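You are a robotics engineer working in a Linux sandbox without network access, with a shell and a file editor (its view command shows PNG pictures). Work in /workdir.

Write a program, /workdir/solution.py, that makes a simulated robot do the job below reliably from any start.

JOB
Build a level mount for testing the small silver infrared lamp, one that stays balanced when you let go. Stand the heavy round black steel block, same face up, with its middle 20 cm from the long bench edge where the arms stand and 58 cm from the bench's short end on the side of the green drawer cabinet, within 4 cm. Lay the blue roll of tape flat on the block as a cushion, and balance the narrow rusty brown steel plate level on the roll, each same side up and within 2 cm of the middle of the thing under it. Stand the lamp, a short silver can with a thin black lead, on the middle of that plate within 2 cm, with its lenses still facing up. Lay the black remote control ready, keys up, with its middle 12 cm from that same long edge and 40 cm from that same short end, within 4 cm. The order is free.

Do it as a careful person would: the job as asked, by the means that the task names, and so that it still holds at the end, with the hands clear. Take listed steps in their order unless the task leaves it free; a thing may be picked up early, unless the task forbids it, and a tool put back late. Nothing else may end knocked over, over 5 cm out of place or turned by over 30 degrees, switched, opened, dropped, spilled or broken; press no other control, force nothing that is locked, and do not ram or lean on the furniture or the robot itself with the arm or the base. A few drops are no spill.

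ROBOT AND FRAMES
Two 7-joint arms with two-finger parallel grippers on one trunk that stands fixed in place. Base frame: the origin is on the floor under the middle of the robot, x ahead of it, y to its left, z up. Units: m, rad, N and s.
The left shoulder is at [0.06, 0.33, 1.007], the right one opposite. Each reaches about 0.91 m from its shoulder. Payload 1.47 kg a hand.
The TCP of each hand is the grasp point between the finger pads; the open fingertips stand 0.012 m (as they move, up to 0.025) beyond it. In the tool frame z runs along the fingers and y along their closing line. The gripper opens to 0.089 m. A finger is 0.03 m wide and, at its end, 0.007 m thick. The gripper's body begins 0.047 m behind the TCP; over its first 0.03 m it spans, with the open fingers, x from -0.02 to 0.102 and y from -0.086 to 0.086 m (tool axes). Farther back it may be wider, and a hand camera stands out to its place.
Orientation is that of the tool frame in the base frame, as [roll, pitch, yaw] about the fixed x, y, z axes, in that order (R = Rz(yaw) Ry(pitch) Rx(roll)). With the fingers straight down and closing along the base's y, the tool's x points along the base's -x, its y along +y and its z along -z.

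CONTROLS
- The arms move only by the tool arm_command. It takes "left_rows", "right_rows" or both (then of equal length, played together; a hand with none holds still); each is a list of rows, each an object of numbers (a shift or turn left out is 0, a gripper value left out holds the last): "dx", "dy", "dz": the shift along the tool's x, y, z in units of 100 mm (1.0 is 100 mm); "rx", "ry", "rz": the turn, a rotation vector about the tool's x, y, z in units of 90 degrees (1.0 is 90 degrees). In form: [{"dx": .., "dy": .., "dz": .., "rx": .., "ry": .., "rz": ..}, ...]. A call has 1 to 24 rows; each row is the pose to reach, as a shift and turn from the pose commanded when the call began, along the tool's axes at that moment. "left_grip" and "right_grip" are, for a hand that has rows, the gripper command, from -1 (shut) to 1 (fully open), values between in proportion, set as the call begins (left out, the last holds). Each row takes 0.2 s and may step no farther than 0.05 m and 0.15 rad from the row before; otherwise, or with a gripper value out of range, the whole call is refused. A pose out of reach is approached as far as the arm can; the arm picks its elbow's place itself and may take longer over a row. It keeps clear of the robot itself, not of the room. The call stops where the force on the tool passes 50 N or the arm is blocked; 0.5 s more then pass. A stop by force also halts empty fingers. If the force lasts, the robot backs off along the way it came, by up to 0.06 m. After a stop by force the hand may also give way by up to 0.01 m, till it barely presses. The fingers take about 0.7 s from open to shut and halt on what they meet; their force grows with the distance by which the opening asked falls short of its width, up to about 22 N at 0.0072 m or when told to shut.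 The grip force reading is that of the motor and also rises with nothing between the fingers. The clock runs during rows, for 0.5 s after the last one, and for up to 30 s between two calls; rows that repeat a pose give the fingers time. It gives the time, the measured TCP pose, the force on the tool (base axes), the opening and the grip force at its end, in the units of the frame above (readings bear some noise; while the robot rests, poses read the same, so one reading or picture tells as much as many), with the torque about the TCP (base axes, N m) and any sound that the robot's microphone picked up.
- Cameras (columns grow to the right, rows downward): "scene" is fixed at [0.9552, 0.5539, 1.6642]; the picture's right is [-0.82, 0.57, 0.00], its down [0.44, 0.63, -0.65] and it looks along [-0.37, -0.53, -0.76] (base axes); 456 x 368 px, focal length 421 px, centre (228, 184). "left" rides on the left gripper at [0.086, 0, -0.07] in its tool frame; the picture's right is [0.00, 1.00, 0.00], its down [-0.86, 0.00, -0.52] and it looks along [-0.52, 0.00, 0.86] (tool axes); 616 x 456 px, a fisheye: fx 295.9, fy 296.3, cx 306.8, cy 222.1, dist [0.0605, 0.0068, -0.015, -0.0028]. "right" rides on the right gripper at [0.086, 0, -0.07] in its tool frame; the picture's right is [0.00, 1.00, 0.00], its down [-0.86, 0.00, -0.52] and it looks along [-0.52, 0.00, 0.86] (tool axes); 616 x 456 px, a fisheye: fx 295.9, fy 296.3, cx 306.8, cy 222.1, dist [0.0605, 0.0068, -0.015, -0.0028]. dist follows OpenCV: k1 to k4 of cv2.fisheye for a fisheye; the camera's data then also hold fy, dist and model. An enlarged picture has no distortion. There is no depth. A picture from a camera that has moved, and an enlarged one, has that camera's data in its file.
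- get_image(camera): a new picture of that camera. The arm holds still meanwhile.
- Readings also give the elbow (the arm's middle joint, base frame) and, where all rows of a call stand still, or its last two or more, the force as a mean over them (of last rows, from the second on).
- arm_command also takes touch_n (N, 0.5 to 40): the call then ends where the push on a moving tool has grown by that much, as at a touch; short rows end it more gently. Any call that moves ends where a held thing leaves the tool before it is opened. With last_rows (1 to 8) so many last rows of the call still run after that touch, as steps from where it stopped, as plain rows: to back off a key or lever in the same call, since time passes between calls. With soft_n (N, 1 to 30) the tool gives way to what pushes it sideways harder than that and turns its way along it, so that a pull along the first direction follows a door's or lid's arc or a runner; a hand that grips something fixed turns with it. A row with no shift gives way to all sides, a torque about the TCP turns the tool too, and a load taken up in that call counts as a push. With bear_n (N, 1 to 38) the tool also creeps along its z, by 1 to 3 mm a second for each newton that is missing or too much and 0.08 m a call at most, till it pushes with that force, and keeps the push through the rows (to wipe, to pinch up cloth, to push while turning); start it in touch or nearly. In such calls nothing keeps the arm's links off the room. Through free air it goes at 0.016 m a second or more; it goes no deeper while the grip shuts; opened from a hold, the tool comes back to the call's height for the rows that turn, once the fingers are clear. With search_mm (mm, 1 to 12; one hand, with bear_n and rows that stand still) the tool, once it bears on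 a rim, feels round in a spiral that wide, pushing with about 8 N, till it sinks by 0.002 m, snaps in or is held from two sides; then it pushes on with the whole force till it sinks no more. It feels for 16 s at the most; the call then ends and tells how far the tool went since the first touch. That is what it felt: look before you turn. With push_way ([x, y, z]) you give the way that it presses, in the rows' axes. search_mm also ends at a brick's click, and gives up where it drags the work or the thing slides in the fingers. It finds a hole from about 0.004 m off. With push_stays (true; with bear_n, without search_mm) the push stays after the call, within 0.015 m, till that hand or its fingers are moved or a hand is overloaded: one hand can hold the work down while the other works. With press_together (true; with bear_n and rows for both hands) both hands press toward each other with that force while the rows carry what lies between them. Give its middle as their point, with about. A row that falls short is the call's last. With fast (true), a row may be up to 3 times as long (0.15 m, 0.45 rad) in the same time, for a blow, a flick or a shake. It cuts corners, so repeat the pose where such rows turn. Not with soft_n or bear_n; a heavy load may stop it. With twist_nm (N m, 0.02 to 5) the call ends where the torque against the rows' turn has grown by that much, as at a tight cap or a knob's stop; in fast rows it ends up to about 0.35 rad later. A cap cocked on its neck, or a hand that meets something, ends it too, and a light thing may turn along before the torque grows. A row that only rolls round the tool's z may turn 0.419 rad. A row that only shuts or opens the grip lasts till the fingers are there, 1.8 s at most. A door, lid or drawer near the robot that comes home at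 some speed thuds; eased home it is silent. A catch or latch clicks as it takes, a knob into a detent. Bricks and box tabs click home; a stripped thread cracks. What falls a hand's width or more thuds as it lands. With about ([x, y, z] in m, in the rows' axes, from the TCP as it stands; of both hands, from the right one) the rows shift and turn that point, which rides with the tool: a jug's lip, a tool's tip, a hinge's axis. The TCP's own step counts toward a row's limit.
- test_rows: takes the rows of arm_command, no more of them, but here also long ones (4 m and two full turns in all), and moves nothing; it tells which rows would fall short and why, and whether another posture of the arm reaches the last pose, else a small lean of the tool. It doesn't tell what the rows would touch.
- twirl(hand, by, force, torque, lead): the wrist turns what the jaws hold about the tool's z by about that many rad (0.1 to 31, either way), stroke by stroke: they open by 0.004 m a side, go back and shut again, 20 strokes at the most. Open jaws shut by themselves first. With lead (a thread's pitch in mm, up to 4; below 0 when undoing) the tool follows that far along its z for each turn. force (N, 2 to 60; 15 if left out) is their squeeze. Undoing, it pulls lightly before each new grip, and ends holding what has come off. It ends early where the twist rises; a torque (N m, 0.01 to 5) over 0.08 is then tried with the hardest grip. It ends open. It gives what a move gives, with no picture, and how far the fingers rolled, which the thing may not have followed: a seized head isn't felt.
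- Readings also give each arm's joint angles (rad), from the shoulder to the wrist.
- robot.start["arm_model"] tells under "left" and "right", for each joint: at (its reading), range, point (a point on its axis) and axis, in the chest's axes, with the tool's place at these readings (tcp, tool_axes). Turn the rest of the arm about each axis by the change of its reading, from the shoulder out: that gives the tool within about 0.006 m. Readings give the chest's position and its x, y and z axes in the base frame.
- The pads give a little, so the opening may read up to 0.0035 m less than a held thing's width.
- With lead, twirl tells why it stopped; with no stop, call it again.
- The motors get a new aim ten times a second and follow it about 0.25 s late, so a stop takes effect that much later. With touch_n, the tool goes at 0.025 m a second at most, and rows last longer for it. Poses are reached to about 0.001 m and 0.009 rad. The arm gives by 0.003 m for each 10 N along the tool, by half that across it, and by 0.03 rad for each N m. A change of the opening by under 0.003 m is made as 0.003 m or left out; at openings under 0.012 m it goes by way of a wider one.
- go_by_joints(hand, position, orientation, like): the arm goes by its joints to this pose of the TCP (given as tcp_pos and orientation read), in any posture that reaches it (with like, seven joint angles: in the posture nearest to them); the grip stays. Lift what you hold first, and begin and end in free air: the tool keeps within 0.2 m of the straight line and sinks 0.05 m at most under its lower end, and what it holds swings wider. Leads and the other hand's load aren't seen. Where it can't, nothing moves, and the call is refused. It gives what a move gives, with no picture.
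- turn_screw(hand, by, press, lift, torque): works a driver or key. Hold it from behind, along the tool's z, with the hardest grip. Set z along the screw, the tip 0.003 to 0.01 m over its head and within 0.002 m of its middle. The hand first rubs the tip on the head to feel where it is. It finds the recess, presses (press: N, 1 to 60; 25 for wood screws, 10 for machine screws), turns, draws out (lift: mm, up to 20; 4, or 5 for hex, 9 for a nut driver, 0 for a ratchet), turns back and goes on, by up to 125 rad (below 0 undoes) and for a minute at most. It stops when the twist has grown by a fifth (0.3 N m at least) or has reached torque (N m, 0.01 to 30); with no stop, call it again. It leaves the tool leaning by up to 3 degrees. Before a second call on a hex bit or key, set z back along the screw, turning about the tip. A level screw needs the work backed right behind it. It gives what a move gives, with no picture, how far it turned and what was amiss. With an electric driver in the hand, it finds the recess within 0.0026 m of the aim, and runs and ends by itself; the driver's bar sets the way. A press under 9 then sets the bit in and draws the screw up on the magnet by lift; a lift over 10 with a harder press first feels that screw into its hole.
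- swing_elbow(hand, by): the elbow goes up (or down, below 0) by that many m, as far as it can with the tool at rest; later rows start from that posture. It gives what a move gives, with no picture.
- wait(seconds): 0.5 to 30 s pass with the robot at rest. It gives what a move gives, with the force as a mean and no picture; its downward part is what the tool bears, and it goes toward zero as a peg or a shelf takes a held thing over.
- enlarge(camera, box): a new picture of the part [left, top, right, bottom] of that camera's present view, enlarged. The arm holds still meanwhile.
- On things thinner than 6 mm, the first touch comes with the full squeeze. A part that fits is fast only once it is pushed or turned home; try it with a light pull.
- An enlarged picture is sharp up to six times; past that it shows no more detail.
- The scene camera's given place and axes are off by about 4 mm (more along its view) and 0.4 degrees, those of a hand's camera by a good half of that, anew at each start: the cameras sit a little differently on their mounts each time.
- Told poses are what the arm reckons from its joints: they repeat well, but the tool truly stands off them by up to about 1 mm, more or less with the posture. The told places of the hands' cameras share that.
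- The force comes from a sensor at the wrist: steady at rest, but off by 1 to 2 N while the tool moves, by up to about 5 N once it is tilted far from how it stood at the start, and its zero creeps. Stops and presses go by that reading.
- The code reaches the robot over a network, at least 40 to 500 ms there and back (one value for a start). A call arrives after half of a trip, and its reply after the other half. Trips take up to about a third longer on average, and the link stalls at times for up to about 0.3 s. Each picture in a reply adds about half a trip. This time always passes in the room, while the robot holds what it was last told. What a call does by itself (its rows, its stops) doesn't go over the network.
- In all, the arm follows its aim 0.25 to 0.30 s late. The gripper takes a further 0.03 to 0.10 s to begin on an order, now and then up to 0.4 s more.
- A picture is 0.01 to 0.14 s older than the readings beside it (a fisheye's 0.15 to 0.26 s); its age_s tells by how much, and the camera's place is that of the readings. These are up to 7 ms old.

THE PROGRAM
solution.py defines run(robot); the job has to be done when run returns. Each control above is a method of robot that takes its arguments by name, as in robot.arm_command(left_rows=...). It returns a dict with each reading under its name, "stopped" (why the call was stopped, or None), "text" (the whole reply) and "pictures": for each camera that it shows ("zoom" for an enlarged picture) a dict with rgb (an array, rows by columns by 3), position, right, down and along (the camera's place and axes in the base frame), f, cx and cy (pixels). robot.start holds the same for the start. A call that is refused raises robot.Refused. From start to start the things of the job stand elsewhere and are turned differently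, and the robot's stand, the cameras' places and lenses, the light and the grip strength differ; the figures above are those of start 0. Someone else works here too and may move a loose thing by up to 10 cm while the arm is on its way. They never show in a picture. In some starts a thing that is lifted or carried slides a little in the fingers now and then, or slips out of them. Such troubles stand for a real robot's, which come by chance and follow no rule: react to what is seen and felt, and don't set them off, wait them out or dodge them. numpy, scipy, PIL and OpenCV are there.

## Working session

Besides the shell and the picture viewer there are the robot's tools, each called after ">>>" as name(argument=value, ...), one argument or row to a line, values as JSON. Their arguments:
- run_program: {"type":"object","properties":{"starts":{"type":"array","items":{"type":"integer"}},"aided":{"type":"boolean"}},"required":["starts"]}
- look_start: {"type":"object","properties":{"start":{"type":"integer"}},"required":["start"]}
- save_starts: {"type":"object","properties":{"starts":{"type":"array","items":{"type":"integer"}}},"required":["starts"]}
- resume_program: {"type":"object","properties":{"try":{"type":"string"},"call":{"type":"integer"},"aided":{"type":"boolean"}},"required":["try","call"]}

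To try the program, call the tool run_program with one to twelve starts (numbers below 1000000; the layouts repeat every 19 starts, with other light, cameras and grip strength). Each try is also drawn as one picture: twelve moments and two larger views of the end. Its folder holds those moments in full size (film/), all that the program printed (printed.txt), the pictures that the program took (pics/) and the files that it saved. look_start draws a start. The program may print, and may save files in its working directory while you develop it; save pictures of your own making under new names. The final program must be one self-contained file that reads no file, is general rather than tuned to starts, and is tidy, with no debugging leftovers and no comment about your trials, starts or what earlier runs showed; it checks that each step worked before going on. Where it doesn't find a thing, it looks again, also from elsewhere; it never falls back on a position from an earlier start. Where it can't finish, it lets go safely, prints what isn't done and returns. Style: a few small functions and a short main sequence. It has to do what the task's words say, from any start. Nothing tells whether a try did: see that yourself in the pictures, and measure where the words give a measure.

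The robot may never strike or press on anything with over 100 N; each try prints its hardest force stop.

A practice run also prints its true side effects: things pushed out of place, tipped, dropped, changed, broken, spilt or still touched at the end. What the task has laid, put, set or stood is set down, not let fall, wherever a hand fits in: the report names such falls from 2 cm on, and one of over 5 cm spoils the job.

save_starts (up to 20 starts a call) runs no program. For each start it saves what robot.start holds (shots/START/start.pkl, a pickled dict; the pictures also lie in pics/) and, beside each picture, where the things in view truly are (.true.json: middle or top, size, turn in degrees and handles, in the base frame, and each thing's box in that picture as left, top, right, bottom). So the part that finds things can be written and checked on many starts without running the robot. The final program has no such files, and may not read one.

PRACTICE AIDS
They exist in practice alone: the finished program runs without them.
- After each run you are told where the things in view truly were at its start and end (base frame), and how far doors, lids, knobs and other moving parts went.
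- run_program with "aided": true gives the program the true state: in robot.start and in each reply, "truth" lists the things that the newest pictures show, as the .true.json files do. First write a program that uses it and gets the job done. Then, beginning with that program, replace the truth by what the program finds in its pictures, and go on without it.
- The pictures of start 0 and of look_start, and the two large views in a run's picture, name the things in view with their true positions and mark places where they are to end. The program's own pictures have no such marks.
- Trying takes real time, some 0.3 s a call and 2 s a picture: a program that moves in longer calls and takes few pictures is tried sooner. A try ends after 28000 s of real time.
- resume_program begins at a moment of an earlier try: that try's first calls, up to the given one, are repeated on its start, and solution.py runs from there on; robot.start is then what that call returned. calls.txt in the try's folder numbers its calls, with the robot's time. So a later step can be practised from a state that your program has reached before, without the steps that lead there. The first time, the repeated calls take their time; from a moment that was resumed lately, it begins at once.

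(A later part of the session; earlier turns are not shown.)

```bash
cd /workdir && cat src/d_bench.py src/e_arm.py
```

```text
def camera_offset(picture, tcp, axes):
    """How far to the side of its given place a hand camera sits, from the symmetry of the open fingers."""
    y, z = np.meshgrid(np.arange(-0.1, 0.1001, 0.0005), np.arange(-0.03, 0.012, 0.001))
    pixels = project(picture, tcp + np.dstack([0 * y, y, z]) @ axes.T).astype(np.float32)
    light = cv2.remap(View(picture).layers[..., 0], pixels, None, cv2.INTER_LINEAR)
    edges = np.tanh(np.gradient(cv2.GaussianBlur(light, (0, 0), 1.0), axis=1) / 0.15)
    shifts = np.arange(-50, 51)
    mirrored = [-(edges * np.roll(edges[:, ::-1], shift, axis=1)).sum() for shift in shifts]
    return -shifts[np.argmax(mirrored)] * 0.00025


class Bench:
    """The bench's corner, with unit vectors away from the long edge and along it from the short end."""

    def __init__(self, corner, inward):
        self.corner, self.inward, self.along = corner, inward, np.array([-inward[1], inward[0]])

    def spot(self, from_edge, from_end):
        return self.corner + from_edge * self.inward + from_end * self.along

    def measure(self, xy):
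        return (xy - self.corner) @ self.inward, (xy - self.corner) @ self.along


def trim_points(view):
    """Places where the teal strip along the bench's edge meets the pale sheet, and which way the sheet lies."""
    xy = grid((0.45, 0.0), 1.0, 0.003)
    light, blue, green, seen = view.at(xy, BENCH_Z)
    teal = seen & (green > 0.3) & (blue > 0.45) & (blue < 1.1 + green * 0.6)
    sheet = seen & (light > -0.75) & (abs(green) < 0.15) & (abs(blue) < 0.4)
    kernel = np.ones((5, 5), np.uint8)
    border = cv2.dilate(teal.astype(np.uint8), kernel) & cv2.dilate(sheet.astype(np.uint8), kernel)
    return xy[border > 0]


def fit_long_edge(views):
    """The long edge, with the corner put at the farthest point of it that is seen to the right."""
    points = np.vstack([trim_points(view) for view in views])
    bins = np.arange(0.1, 0.9, 0.004)
    angles = np.radians(np.arange(-80, 80, 0.5))
    votes = cv2.blur(np.float32([np.histogram(points @ heading(a), bins)[0] for a in angles]), (3, 1))
    i, k = np.unravel_index(votes.argmax(), votes.shape)
    inward, reach = heading(angles[i]), bins[k] + 0.002
    for _ in range(3):
        near = points[abs(points @ inward - reach) < 0.012]
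        if len(near) < 150:
            return None
        normal = np.linalg.eigh(np.cov(near.T))[1][:, 0]
        inward = normal * np.sign(normal @ inward)
        reach = near.mean(0) @ inward
    bench = Bench((reach - TRIM) * inward, inward)
    return Bench(bench.spot(0, np.sort(bench.measure(near)[1])[10]), inward)


def fit_short_end(view, bench):
    """The bench with its corner where the sheet gives way to the floor, or None if the view doesn't show that."""
    along = np.arange(-0.25, 0.25, 0.002)
    across = np.arange(0.025, 0.2, 0.003)
    light, _, _, seen = view.at(bench.spot(across[:, None, None], along[:, None]), BENCH_Z)
    sharp = np.roll(light, -3, 1) - np.roll(light, 3, 1)
    wide = cv2.blur(light, (21, 1))
    step = np.minimum(sharp, np.roll(wide, -12, 1) - np.roll(wide, 12, 1)).clip(0, 0.5)
    score = (step * cv2.erode(seen.astype(np.uint8), np.ones((1, 9)))).mean(0)
    score[:23] = score[-23:] = 0
    if score.max() < 0.2:
        return None
    end = along[np.nonzero(score > 0.9 * score.max())[0]]
    return Bench(bench.spot(0, end[end < end[0] + 0.012].mean()), bench.inward)


# ---------------------------------------------------------------- the arms

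Tool = namedtuple("Tool", "tcp yaw lean")   # the fingers close level; the camera is on the side of yaw


def tool_axes(yaw, lean):
    """Fingers down, then leaned toward yaw about their closing line."""
    return Rotation.from_euler("ZY", [yaw, -lean]).as_matrix() @ np.diag([1.0, -1.0, -1.0])


def raised(tool, by):
    return tool._replace(tcp=tool.tcp + by * UP)


def fingertip(opening):
    """How far the fingertips stand beyond the TCP; their links swing forward as they shut."""
    return np.sqrt(0.055 ** 2 - (opening / 2 - 0.009) ** 2) - 0.030


def hand_parts(opening):
    """Boxes of points in the tool frame: fingers, knuckles, body, the box behind it and the camera."""
    half, tip = opening / 2, fingertip(opening)
    boxes = [((-0.015, 0.015), (side * half, side * (half + 0.012)), (tip - 0.045, tip)) for side in (-1, 1)]
    boxes += [((-0.012, 0.012), (side * half, side * (half + 0.041)), (-0.07, tip - 0.045)) for side in (-1, 1)]
    boxes += [((-0.03, 0.03), (-0.06, 0.06), (-0.15, -0.047)), ((-0.06, -0.03), (-0.03, 0.03), (-0.11, -0.078)),
              ((0.07, 0.105), (-0.02, 0.02), (-0.095, -0.06))]
    return [np.array(list(product(*(np.linspace(*span, 4) for span in box)))) for box in boxes]


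def gripping(thing, xy, base, yaw, lean, offset=0.0):
    """The tool's pose with its pads on the thing's sides, offset from the middle along yaw."""
    tip = fingertip(thing.width)
    tcp = xy + (offset - (tip - 0.012) * np.sin(lean)) * heading(yaw)
    return Tool(np.append(tcp, base + thing.tips + tip * np.cos(lean) + 0.015 * np.sin(lean)), yaw, lean)


class Arm:
    def __init__(self, robot, side):
        self.robot, self.side, self.reading = robot, side, robot.start
        self.shoulder = np.array([0.06, 0.33 if side == "left" else -0.33, 1.007])
        outward = 0.5 * np.sign(self.shoulder[1])
        self.rest = Tool(self.shoulder + np.append(0.3 * heading(outward), 0.17), outward, 0.2)
        self.camera_offset = camera_offset(robot.start["pictures"][side], self.tcp, self.axes)

    @property
    def tcp(self):
        return np.array(self.reading[self.side + "_tcp_pos"])

    @property
    def axes(self):
        return Rotation.from_euler("xyz", self.reading[self.side + "_orientation"]).as_matrix()

    @property
    def opening(self):
        return self.reading[self.side + "_grip_width"]

    @property
    def tool(self):
        axes = self.axes
        yaw = self.unwound(np.arctan2(axes[0, 1], -axes[1, 1]), self.tcp)
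        return Tool(self.tcp, yaw, np.arcsin(axes[2, 0]))

    def bearing(self, xy):
        return np.arctan2(xy[1] - self.shoulder[1], xy[0] - self.shoulder[0])

    def unwound(self, yaw, xy):
        return self.bearing(xy) + wrap(yaw - self.bearing(xy))

    def stretch(self, tool):
        """From the shoulder to the wrist joint, which is 0.247 m behind the TCP and 0.076 m off its axis."""
        fingers = np.append(np.sin(tool.lean) * heading(tool.yaw), -np.cos(tool.lean))
        to_wrist = tool.tcp - 0.247 * fingers - self.shoulder
        return np.hypot(to_wrist @ fingers, np.linalg.norm(np.cross(to_wrist, fingers)) - 0.076)

    def reaches(self, *tools):
        return all(0.17 < self.stretch(tool) < 0.637 and abs(tool.yaw - self.bearing(tool.tcp)) < 2.1 for tool in tools)

    def command(self, rows, **options):
        self.reading = self.robot.arm_command(**{self.side + "_rows": rows}, **options)
        return self.reading["stopped"]

    def move(self, goal, speed=0.2, **options):
        """Goes straight to the goal; returns why it stopped short, or None."""
        while True:
            start, axes = self.tool, self.axes
            turn = np.hypot(goal.yaw - start.yaw, goal.lean - start.lean)
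            count = int(max(np.linalg.norm(goal.tcp - start.tcp) / (0.2 * speed), turn / min(0.12, speed))) + 1
            rows = []
            for share in np.arange(1, min(count, 24) + 1) / count:
                tcp, yaw, lean = (a + share * (b - a) for a, b in zip(start, goal))
                rotation = Rotation.from_matrix(axes.T @ tool_axes(yaw, lean)).as_rotvec()
                step = np.append((tcp - start.tcp) @ axes / 0.1, rotation / (np.pi / 2))
                rows.append(dict(zip(("dx", "dy", "dz", "rx", "ry", "rz"), step.tolist())))
            stopped = self.command(rows, **options)
            if stopped or count <= 24:
                return stopped
            if np.linalg.norm(self.tcp - start.tcp) + abs(self.tool.yaw - start.yaw) < 0.005:
                return "the arm gets no farther"

    def go(self, goal, speed=0.2):
        """A move through free air that has to arrive."""
        stopped = self.move(goal, speed)
        if not stopped and np.linalg.norm(self.tcp - goal.tcp) > 0.003:
            stopped = self.move(goal, speed)
        if stopped or np.linalg.norm(self.tcp - goal.tcp) > 0.02:
            raise Trouble(f"the {self.side} arm didn't arrive ({stopped or 'out of reach'})")

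    def within_reach(self, tool):
        """The pose, drawn toward the shoulder as far as it must be."""
        while self.stretch(tool) > 0.63:
            tool = tool._replace(tcp=tool.tcp - np.append(0.004 * heading(self.bearing(tool.tcp)), 0))
        return tool

    def rise(self, z):
        """Straight up to that height, as far as the arm reaches."""
        if self.tcp[2] < z - 0.005:
            tool = self.tool
            self.move(self.within_reach(raised(tool, z - tool.tcp[2])), 0.12)

    def travel(self, goal):
        """Up, across and down, over whatever stands on the bench."""
        self.rise(TRAVEL_Z)
        if goal.tcp[2] < TRAVEL_Z - 0.005:
            self.go(self.within_reach(raised(goal, TRAVEL_Z - goal.tcp[2])))
        self.go(goal)

    def set_opening(self, opening):
        self.command([{}] * 3, **{self.side + "_grip": float(np.clip(2 * opening / OPEN - 1, -1, 1))})

    def holds(self, thing):
        return -0.005 < self.opening - thing.width < 0.004

    def park(self):
        if np.linalg.norm(self.tcp - self.rest.tcp) > 0.02:
            self.travel(self.rest)

    def unfold(self):
        """Takes up the posture with the elbow up and the hand camera facing outward."""
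        angles = Rotation.from_matrix(tool_axes(self.rest.yaw, self.rest.lean)).as_euler("xyz")
        self.reading = self.robot.go_by_joints(
            hand=self.side, position=self.rest.tcp.tolist(), orientation=angles.tolist(),
            like=[float(self.rest.yaw), -0.7, 0.0, 2.1, 0.0, 1.6, 0.0])

    def view(self):
        picture = dict(self.robot.get_image(camera=self.side)["pictures"][self.side])
        picture["position"] = picture["position"] + self.camera_offset * self.axes[:, 1]
        return View(picture, [self.tcp + part @ self.axes.T for part in hand_parts(self.opening)[:4]])

    def look_down(self, xy, z, turn=0.0):
        """A view from straight above that place, with the camera at height z."""
        yaw = self.bearing(xy) + turn
        lean = np.interp(distance(xy, self.shoulder), (0.35, 0.55, 0.78, 0.88), (0.25, 0.5, 0.55, 0.8))
        if self.opening < OPEN - 0.005:
            self.rise(TRAVEL_Z)
            self.set_opening(OPEN)
        self.travel(self.within_reach(Tool(np.append(xy, z) - tool_axes(yaw, lean) @ CAMERA, yaw, lean)))
        return self.view()
```

```bash
cd /workdir && cat src/f_plan.py src/g_job.py; cat dev/tail.py; cat build.sh
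```

```text
# ---------------------------------------------------------------- planning a grip

Grip = namedtuple("Grip", "arm yaw lean offset end_yaw")


class Clutter:
    """Rough heights over the bench around a place: what is dark in a view, and the known things."""

    STEP = 0.002

    def __init__(self, view, middle, others, own=None):
        self.xy = grid(middle, 0.26, self.STEP)
        light, _, _, seen = view.at(self.xy, BENCH_Z + 0.01)
        light[~seen] = 0
        thin = cv2.morphologyEx(light, cv2.MORPH_BLACKHAT, np.ones((5, 5))) > 0.6
        dark = (thin | (light < -1.3)).astype(np.uint8)
        if own:
            dark[self.covered(*own, 0.005)] = 0
        solid = cv2.morphologyEx(dark, cv2.MORPH_OPEN, np.ones((5, 5)))
        depth = cv2.distanceTransform(solid, cv2.DIST_L2, 3) * self.STEP
        self.height = 0.004 * dark + solid * (0.035 + 3 * (depth - 0.03).clip(0))   # what is broad is tall
        for thing, pose in others:
            top = pose.base + thing.height - BENCH_Z
            self.height = np.maximum(self.height, top * self.covered(thing, pose, 0.002))
        self.room = cv2.distanceTransform((self.height == 0).astype(np.uint8), cv2.DIST_L2, 5) * self.STEP
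        self.seen = seen

    def covered(self, thing, pose, margin):
        offsets = self.xy - pose.xy
        if thing.length == thing.width:
            return np.linalg.norm(offsets, axis=2) < thing.width / 2 + margin
        return ((abs(offsets @ heading(pose.yaw)) < thing.length / 2 + margin)
                & (abs(offsets @ heading(pose.yaw + np.pi / 2)) < thing.width / 2 + margin))

    def overlap(self, tool, points):
        """How deep the points of the hand would be in the clutter, summed."""
        points = tool.tcp + points @ tool_axes(tool.yaw, tool.lean).T
        cells = np.clip(np.rint((points[:, :2] - self.xy[0, 0]) / self.STEP).astype(int), 0, len(self.xy) - 1)
        return (BENCH_Z + self.height[cells[:, 0], cells[:, 1]] - points[:, 2]).clip(0, 0.02).sum()

    def free_spot(self, near, room, allowed):
        """The nearest allowed place with that much room around it, or None."""
        away = np.linalg.norm(self.xy - near, axis=2)
        away[(self.room < room) | ~self.seen | ~allowed] = np.inf
        return self.xy.reshape(-1, 2)[away.argmin()] if np.isfinite(away.min()) else None


def wide_open(thing):
    return min(OPEN, thing.width + (0.018 if thing is REMOTE else 0.024))


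def plan_grip(arms, thing, pose, end, lift, clutter, end_clutter, failed):
    """The best hand and pose to take the thing and to set it down at end, carried with its foot at lift."""
    points = np.vstack(hand_parts(wide_open(thing)))
    points = np.vstack([points + (0, side * 0.004, 0) for side in (-1, 1)])
    around = np.radians(np.arange(0, 360, 15))
    yaws = pose.yaw + np.array([0, np.pi]) if thing.period else around
    offsets = (0, -0.012, 0.012, -0.024, 0.024) if thing is REMOTE else (0,)
    turn_cost = 1.0 if thing is LAMP else 0.1
    options = []
    for arm, lean, offset in product(arms, np.radians(np.arange(0, 61, 5)), offsets):
        def costs(place, yaws, clutter):
            for yaw in arm.unwound(yaws, place.xy):
                tool = gripping(thing, place.xy, place.base, yaw, lean, offset)
                if arm.reaches(tool, raised(tool, max(lift - place.base, 0.05))):
                    yield yaw, (0.25 * (yaw - arm.bearing(place.xy)) ** 2 + 15 * max(arm.stretch(tool) - 0.58, 0)
                                + 8 * clutter.overlap(tool, points))

        starts = list(costs(pose, yaws, clutter))
        ends = list(costs(end, np.append(yaws, around), end_clutter)) if starts else []
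        for (yaw, cost), (end_yaw, end_cost) in product(starts, ends):
            tried = sum(abs(wrap(yaw - old.yaw, np.pi)) < 0.4 and abs(offset - old.offset) < 0.005 for old in failed)
            cost += end_cost + 1.5 * lean + 15 * abs(offset) + turn_cost * abs(end_yaw - yaw) + tried
            options.append((cost, Grip(arm, yaw, lean, offset, end_yaw)))
    if not options:
        raise Trouble(f"no hand reaches both the {thing.name} and its place")
    return min(options, key=lambda option: option[0])[1]


# ---------------------------------------------------------------- the job

STACK = [BLOCK, TAPE, PLATE, LAMP]
UNDER = {upper.name: lower for lower, upper in zip(STACK, STACK[1:])}
SPOTS = {BLOCK.name: BLOCK_SPOT, REMOTE.name: REMOTE_SPOT}
ORDER = [BLOCK, TAPE, PLATE, REMOTE, LAMP]


def level(thing):
    """The height of the thing's foot once it is in place."""
    under = UNDER.get(thing.name)
    return level(under) + under.height if under else BENCH_Z


def find(thing, view, near, radius, bases):
    """The thing's pose, at the likeliest of these heights, or None."""
    score, pose = max((match(thing, view, near, radius, base) for base in bases), key=lambda fit: fit[0])
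    return pose if score > thing.sure else None


class Job:
    def __init__(self, robot):
        self.robot = robot
        self.arms = [Arm(robot, "left"), Arm(robot, "right")]
        self.bench = None
        self.poses = {}      # where each thing was last seen
        self.views = {}      # the view from above of each thing seen since anything was last touched

    def use(self, arm):
        for other in self.arms:
            if other is not arm:
                other.park()
        return arm

    def look_down(self, xy, z, turn=0.0):
        arm = min(self.arms, key=lambda arm: distance(xy, arm.shoulder) + 0.08 * (distance(arm.tcp, arm.rest.tcp) < 0.02))
        return self.use(arm).look_down(xy, z, turn)

    def find_bench(self):
        """Follows the long edge to the short end on the robot's right, where the drawer cabinet stands."""
        views = [View(picture) for picture in self.robot.start["pictures"].values()]
        for arm in self.arms:
            arm.unfold()
        for attempt in range(5):
            rough = fit_long_edge(views)
            ahead = 0.1 + 0.03 * attempt
            place = rough.spot(ahead, 0.14) if rough else np.array([0.5, 0.3 * (-1) ** attempt])
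            views.append(self.look_down(place, BENCH_Z + 0.42))
            rough = fit_long_edge(views)
            self.bench = rough and fit_short_end(views[-1], rough)
            if self.bench:
                return views[-1]
        raise Trouble("the bench's corner wasn't found")

    def survey(self, end_view):
        """Looks over the middle of the bench, notes the things seen and refines the long edge."""
        views = [self.look_down(self.bench.spot(0.2, along), BENCH_Z + 0.38) for along in (0.45, 0.75)]
        rough = fit_long_edge(views + [end_view])
        self.bench = rough and fit_short_end(end_view, rough) or self.bench
        for thing in ORDER:
            fits = [match(thing, view, view.picture["position"][:2], 0.36, BENCH_Z) for view in views]
            score, pose = max(fits, key=lambda fit: fit[0])
            if score > 0.8 * thing.sure:
                self.poses[thing.name] = pose

    def look_at(self, thing, xy):
        """Looks for the thing around that place, and again from over it if it isn't right below."""
        bases = {BENCH_Z, level(thing)}
        for _ in range(3):
            near_stack = distance(xy, self.bench.spot(*BLOCK_SPOT)) < 0.12
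            view = self.look_down(xy, (level(thing) if near_stack else BENCH_Z) + thing.height + 0.235)
            pose = find(thing, view, xy, 0.16, bases)
            if not pose:
                return False
            if distance(pose.xy, xy) < 0.04:
                self.poses[thing.name], self.views[thing.name] = pose, view
                return True
            xy = pose.xy
        return False

    def locate(self, thing):
        """Finds the thing where it was last seen, else by searching the bench."""
        if thing.name in self.views:
            return self.poses[thing.name]
        last = self.poses.pop(thing.name, None)
        if last and self.look_at(thing, last.xy):
            return self.poses[thing.name]
        places = [self.bench.spot(*spot) for spot in product((0.15, 0.33), (0.42, 0.62, 0.82))]
        for place in sorted(places, key=lambda place: distance(place, last.xy) if last else 0):
            view = self.look_down(place, BENCH_Z + 0.36)
            score, pose = max((match(thing, view, place, 0.3, base) for base in {BENCH_Z, level(thing)}),
                              key=lambda fit: fit[0])
            if score > 0.8 * thing.sure and self.look_at(thing, pose.xy):
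                return self.poses[thing.name]
        raise Trouble(f"the {thing.name} wasn't found")

    def miss(self, thing):
        """How far the thing was from its place when it was last seen; infinite at the wrong height."""
        pose, under = self.poses.get(thing.name), UNDER.get(thing.name)
        if not pose or pose.base != level(thing) or (under and under.name not in self.poses):
            return np.inf
        return distance(pose.xy, self.poses[under.name].xy if under else self.bench.spot(*SPOTS[thing.name]))

    def clutter(self, view, middle, thing):
        others = [(other, self.poses[other.name]) for other in ORDER if other is not thing and other.name in self.poses]
        return Clutter(view, middle, others, (thing, self.poses[thing.name]))

    def bracket_axis(self, pose):
        """Which line between the lamp's lenses has the screws of its bracket, from a slanting view of both."""
        arm = self.use(min(self.arms, key=lambda arm: distance(pose.xy, arm.shoulder)))
        yaw = arm.bearing(pose.xy) + wrap(pose.yaw + np.pi / 4 - arm.bearing(pose.xy), np.pi / 2)
        arm.travel(arm.within_reach(Tool(np.append(pose.xy + 0.03 * heading(yaw), pose.base + 0.125), yaw, 0.0)))
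        view = arm.view()
        pose = find(LAMP, view, pose.xy, 0.012, [pose.base]) or pose
        light = view.layers[..., 0]

        def detail(side):
            u, z = np.meshgrid(np.arange(-0.007, 0.007, 0.0005), np.arange(0.028, 0.042, 0.0005))
            xy = pose.xy + 0.035 * heading(side) + u[..., None] * heading(side + np.pi / 2)
            pixels = project(view.picture, np.dstack([xy, pose.base + z])).astype(np.float32)
            patch = cv2.remap(light, pixels, None, cv2.INTER_LINEAR)
            return abs(patch - cv2.GaussianBlur(patch, (0, 0), 4)).mean()

        return max((yaw - np.pi / 4, yaw + np.pi / 4), key=detail)

    def pick(self, thing, grip, lift):
        """Checks from close by that the thing is still there, grips it and lifts its foot to that height."""
        arm, pose = self.use(grip.arm), self.poses[thing.name]
        self.views.clear()
        arm.rise(TRAVEL_Z)
        arm.set_opening(wide_open(thing))
        tool = gripping(thing, pose.xy, pose.base, grip.yaw, grip.lean, grip.offset)
        arm.travel(arm.within_reach(raised(tool, max(thing.height - thing.tips + 0.025, 0.055))))
        close = find(thing, arm.view(), pose.xy, 0.02, [pose.base])
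        if not close or distance(close.xy, pose.xy) > 0.008:
            raise Trouble(f"the {thing.name} is no longer where it was")
        tool = gripping(thing, (pose.xy + close.xy) / 2, pose.base, grip.yaw, grip.lean, grip.offset)
        arm.move(raised(tool, thing.height - thing.tips + 0.015), 0.025, touch_n=6)
        arm.move(tool, 0.02, touch_n=6)
        if arm.tcp[2] - tool.tcp[2] > 0.002:
            arm.move(tool, 0.008, touch_n=6)
        if arm.tcp[2] - tool.tcp[2] > min(0.3 * thing.height, 0.008):
            raise Trouble(f"a finger met something beside the {thing.name}")
        arm.set_opening(0)
        if not arm.holds(thing):
            arm.set_opening(wide_open(thing))
            raise Trouble(f"the fingers missed the {thing.name}")
        self.carry(thing, arm, raised(tool, lift - pose.base), 0.06)

    def carry(self, thing, arm, goal, speed=0.1):
        """Moves what the hand holds, and notes where it fell if it is lost on the way."""
        stopped = arm.move(goal, speed)
        if not arm.holds(thing) or stopped:
            self.poses[thing.name] = Pose(arm.tcp[:2], 0.0, BENCH_Z)
            raise Trouble(f"carrying the {thing.name} failed ({stopped or 'it slipped out'})")

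    def set_down(self, thing, grip, end):
        """Lowers the thing till it is borne, lets go and draws the hand away upward."""
        arm = grip.arm
        tool = gripping(thing, end.xy, end.base, grip.end_yaw, grip.lean, grip.offset)
        self.carry(thing, arm, raised(tool, arm.tcp[2] - tool.tcp[2]), 0.08)
        self.poses[thing.name] = end
        if not arm.move(raised(tool, 0.012), 0.02, touch_n=4):
            arm.move(raised(tool, -0.012), 0.007, touch_n=3)
        for _ in range(4):
            height = arm.tcp[2]
            if height - tool.tcp[2] < 0.003 or not arm.holds(thing):
                break
            arm.move(raised(tool, -0.004), 0.007, touch_n=4)
            if height - arm.tcp[2] < 0.001:
                break
        if arm.holds(thing) and arm.tcp[2] - tool.tcp[2] < -0.01:
            raise Trouble(f"nothing bears the {thing.name}")
        arm.set_opening(wide_open(thing))
        arm.move(arm.within_reach(raised(arm.tool, thing.height - thing.tips + 0.035)), 0.06)

    def find_support(self, thing, grip, end):
        """Carries the thing up beside its support, and returns the place on it as the hand's camera sees it."""
        arm, under = grip.arm, UNDER[thing.name]
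        sides = [end.xy + 0.1 * heading(grip.end_yaw + turn) for turn in (np.pi, 2.2, -2.2)]
        tools = [gripping(thing, side, end.base, grip.end_yaw, grip.lean) for side in sides]
        tools = [raised(tool, arm.tcp[2] - tool.tcp[2]) for tool in tools]
        for tool in sorted(filter(arm.reaches, tools), key=lambda tool: distance(tool.tcp, arm.tcp)):
            self.carry(thing, arm, tool)
            seen = find(under, arm.view(), end.xy, 0.03, [level(under)])
            if seen:
                self.poses[under.name] = seen
                return end._replace(xy=seen.xy)
        raise Trouble(f"the {under.name} is no longer where it was")

    def transfer(self, thing, end, end_view, failed):
        """Takes the thing from where it was just seen to end. After trouble on the way it is put back."""
        pose, view = self.poses[thing.name], self.views[thing.name]
        if thing is LAMP:
            pose = pose._replace(yaw=self.bracket_axis(pose))
        lift = self.carry_height(thing, pose, end)
        grip = plan_grip(self.arms, thing, pose, end, lift, self.clutter(view, pose.xy, thing),
                         self.clutter(end_view, end.xy, thing), failed)
        failed.append(grip)
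        try:
            self.pick(thing, grip, lift)
            if end.base > pose.base:
                end = self.find_support(thing, grip, end)
            self.set_down(thing, grip, end)
        except Trouble:
            if grip.arm.holds(thing):
                grip.arm.rise(gripping(thing, pose.xy, lift, 0, grip.lean).tcp[2])
                self.set_down(thing, grip._replace(end_yaw=grip.yaw), pose)
            raise

    def carry_height(self, thing, pose, end):
        """The height of the thing's foot on its way: just over the known things along it, and loose leads."""
        path = np.linspace(pose.xy, end.xy, 30)
        tops = [BENCH_Z + 0.03, pose.base, end.base]
        for other in ORDER:
            seen = self.poses.get(other.name)
            if seen and other is not thing:
                if np.linalg.norm(path - seen.xy, axis=1).min() < (thing.length + other.length) / 2 + 0.02:
                    tops.append(seen.base + other.height)
        return max(tops) + 0.015

    def set_aside(self, thing):
        """Moves the thing to a free part of the bench, away from both places of the job."""
        pose = self.locate(thing)
        view = self.look_down(self.bench.spot(0.2, 0.5), BENCH_Z + 0.36)
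        clutter = self.clutter(view, self.bench.spot(0.2, 0.5), thing)
        across, along = self.bench.measure(clutter.xy)
        allowed = (across > 0.06) & (across < 0.35) & (along > 0.36)
        allowed &= np.linalg.norm(clutter.xy - self.bench.spot(*BLOCK_SPOT), axis=2) > 0.13
        spot = clutter.free_spot(pose.xy, thing.length / 2 + 0.015, allowed)
        if spot is None:
            raise Trouble(f"there is no room to set the {thing.name} aside")
        self.transfer(thing, Pose(spot, 0.0, BENCH_Z), view, [])

    def bench_place(self, thing):
        """A clear place for the thing close to its spot, and the view of it; clears a thing of the job off it."""
        spot = self.bench.spot(*SPOTS[thing.name])
        view = self.look_down(spot, BENCH_Z + 0.3)
        for other in ORDER[1:]:
            seen = other is not thing and find(other, view, spot, 0.12, [BENCH_Z])
            if seen:
                self.poses[other.name] = seen
        clutter = self.clutter(view, spot, thing)
        allowed = np.linalg.norm(clutter.xy - spot, axis=2) < 0.022
        for margin in (0.012, 0.004):
            place = clutter.free_spot(spot, thing.length / 2 + margin, allowed)
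            if place is not None:
                return Pose(place, 0.0, BENCH_Z), view
        for other in ORDER[1:]:
            seen = self.poses.get(other.name)
            if other is not thing and seen and distance(seen.xy, spot) < (thing.length + other.length) / 2:
                self.set_aside(other)
                return self.bench_place(thing)
        return Pose(clutter.xy.reshape(-1, 2)[(clutter.room * allowed).argmax()], 0.0, BENCH_Z), view

    def put(self, thing):
        """Brings the thing to its place, and goes on till it is seen there."""
        under, failed = UNDER.get(thing.name), []
        for attempt in range(7):
            pose = self.locate(thing)
            if self.miss(thing) < (0.028 if not under else 0.009 if attempt < 3 else 0.015):
                return
            try:
                if not under:
                    end, view = self.bench_place(thing)
                elif pose.base == BENCH_Z:
                    self.put(under)
                    end, view = Pose(self.poses[under.name].xy, 0.0, level(thing)), self.views[under.name]
                elif self.miss(thing) < 0.03:
                    end, view = pose._replace(xy=self.poses[under.name].xy), self.views[thing.name]
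                else:
                    self.set_aside(thing)
                    continue
                self.locate(thing)
                self.transfer(thing, end, view, failed)
            except Trouble as trouble:
                print("Trying again:", trouble)
                self.views.clear()
        raise Trouble(f"the {thing.name} couldn't be brought to its place")


def run(robot):
    job = Job(robot)
    try:
        job.survey(job.find_bench())
        for thing in ORDER:
            job.put(thing)
        print("Done.")
    except (Trouble, robot.Refused) as trouble:
        print("Not finished:", trouble)
    for arm in job.arms:
        arm.park()


# ================= development logging =================
import pickle as _pk, time as _tm, traceback as _tb
_L=open('log.txt','w'); _PICS=[]; _TR={}; _T0=[0]
_NM={'steel block':'round steel block','roll of tape':'insulating tape','steel plate':'rusty steel plate','remote control':'remote control','infrared lamp':'infrared lamp'}
def _log(*a): print(f'{_T0[0]:.1f}',*a,file=_L,flush=True)
def _note(r):
    for t in r.get('truth') or []:
        if t['name'] in _NM.values():
            o=_TR.get(t['name']); _TR[t['name']]=t
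def _f(x,n=3): return np.round(x,n).tolist()
_cmd=Arm.command
def _command(s,rows,**o):
    st=_cmd(s,rows,**o); r=s.reading; k=s.side; _T0[0]=r['time']; _note(r)
    _log('  ',k[0],len(rows),o or '',_f(s.tcp,4),'F',r[k+'_wrist_force'],'w',r[k+'_grip_width'],'q',_f(r[k+'_joint angles'],1),st or '',[(a,b) for a,b in r.items() if 'sound' in a or 'heard' in a or 'micro' in a] or '')
    if st: _log('TEXT',[l for l in r['text'].split('\n') if not l.startswith(('left_','right_','chest','time','truth'))])
    return st
Arm.command=_command
_vi=View.__init__
def _view(s,p,parts=()):
    _vi(s,p,parts); s.n=len(_PICS); _PICS.append((p,parts,dict(_TR)))
View.__init__=_view
_m=match
def match(th,v,near,radius,base):
    sc,p=_m(th,v,near,radius,base); t=_TR.get(_NM[th.name])
    _log('match',v.n,th.name,'r',radius,'base',round(base,3),'score',round(sc,2),p and (_f(p.xy),round(np.degrees(p.yaw))), t and p and ('err',_f(1000*(p.xy-t['centre'][:2]),0),'z',t['foot_top_z'][0],'tilt',t['tilt']))
    return sc,p
_pg=plan_grip
def plan_grip(arms,th,pose,end,lift,c1,c2,failed):
    t=_tm.time(); g=_pg(arms,th,pose,end,lift,c1,c2,failed)
    _log('PLAN',th.name,g.arm.side,'yaw/lean/end',_f(np.degrees([g.yaw,g.lean,g.end_yaw]),0),'off',g.offset,'lift',round(lift,3),'end',_f(end.xy),'cpu',round(_tm.time()-t,1))
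    return g
_print=print
def print(*a,**k):
    _print(*a,**k)
    if not k: _print(f'{_T0[0]:.1f} SAY',*a,file=_L,flush=True)
_run=run
def run(robot):
    class R:
        def __getattr__(s,n):
            a=getattr(robot,n)
            if n in('get_image','enlarge'):
                def g(**k):
                    r=a(**k); _note(r); return r
                return g
            return a
    _note(robot.start)
    try: _run(R())
    finally:
        _pk.dump(_PICS,open('views.pkl','wb'))
#!/bin/bash
cd /workdir; cat src/[a-z]_*.py > solution.py; cp solution.py dev/sol.py
[ "$1" = dev ] && cat dev/tail.py >> solution.py
python3 -c "import ast;ast.parse(open('/workdir/solution.py').read())"; wc -l solution.py
```

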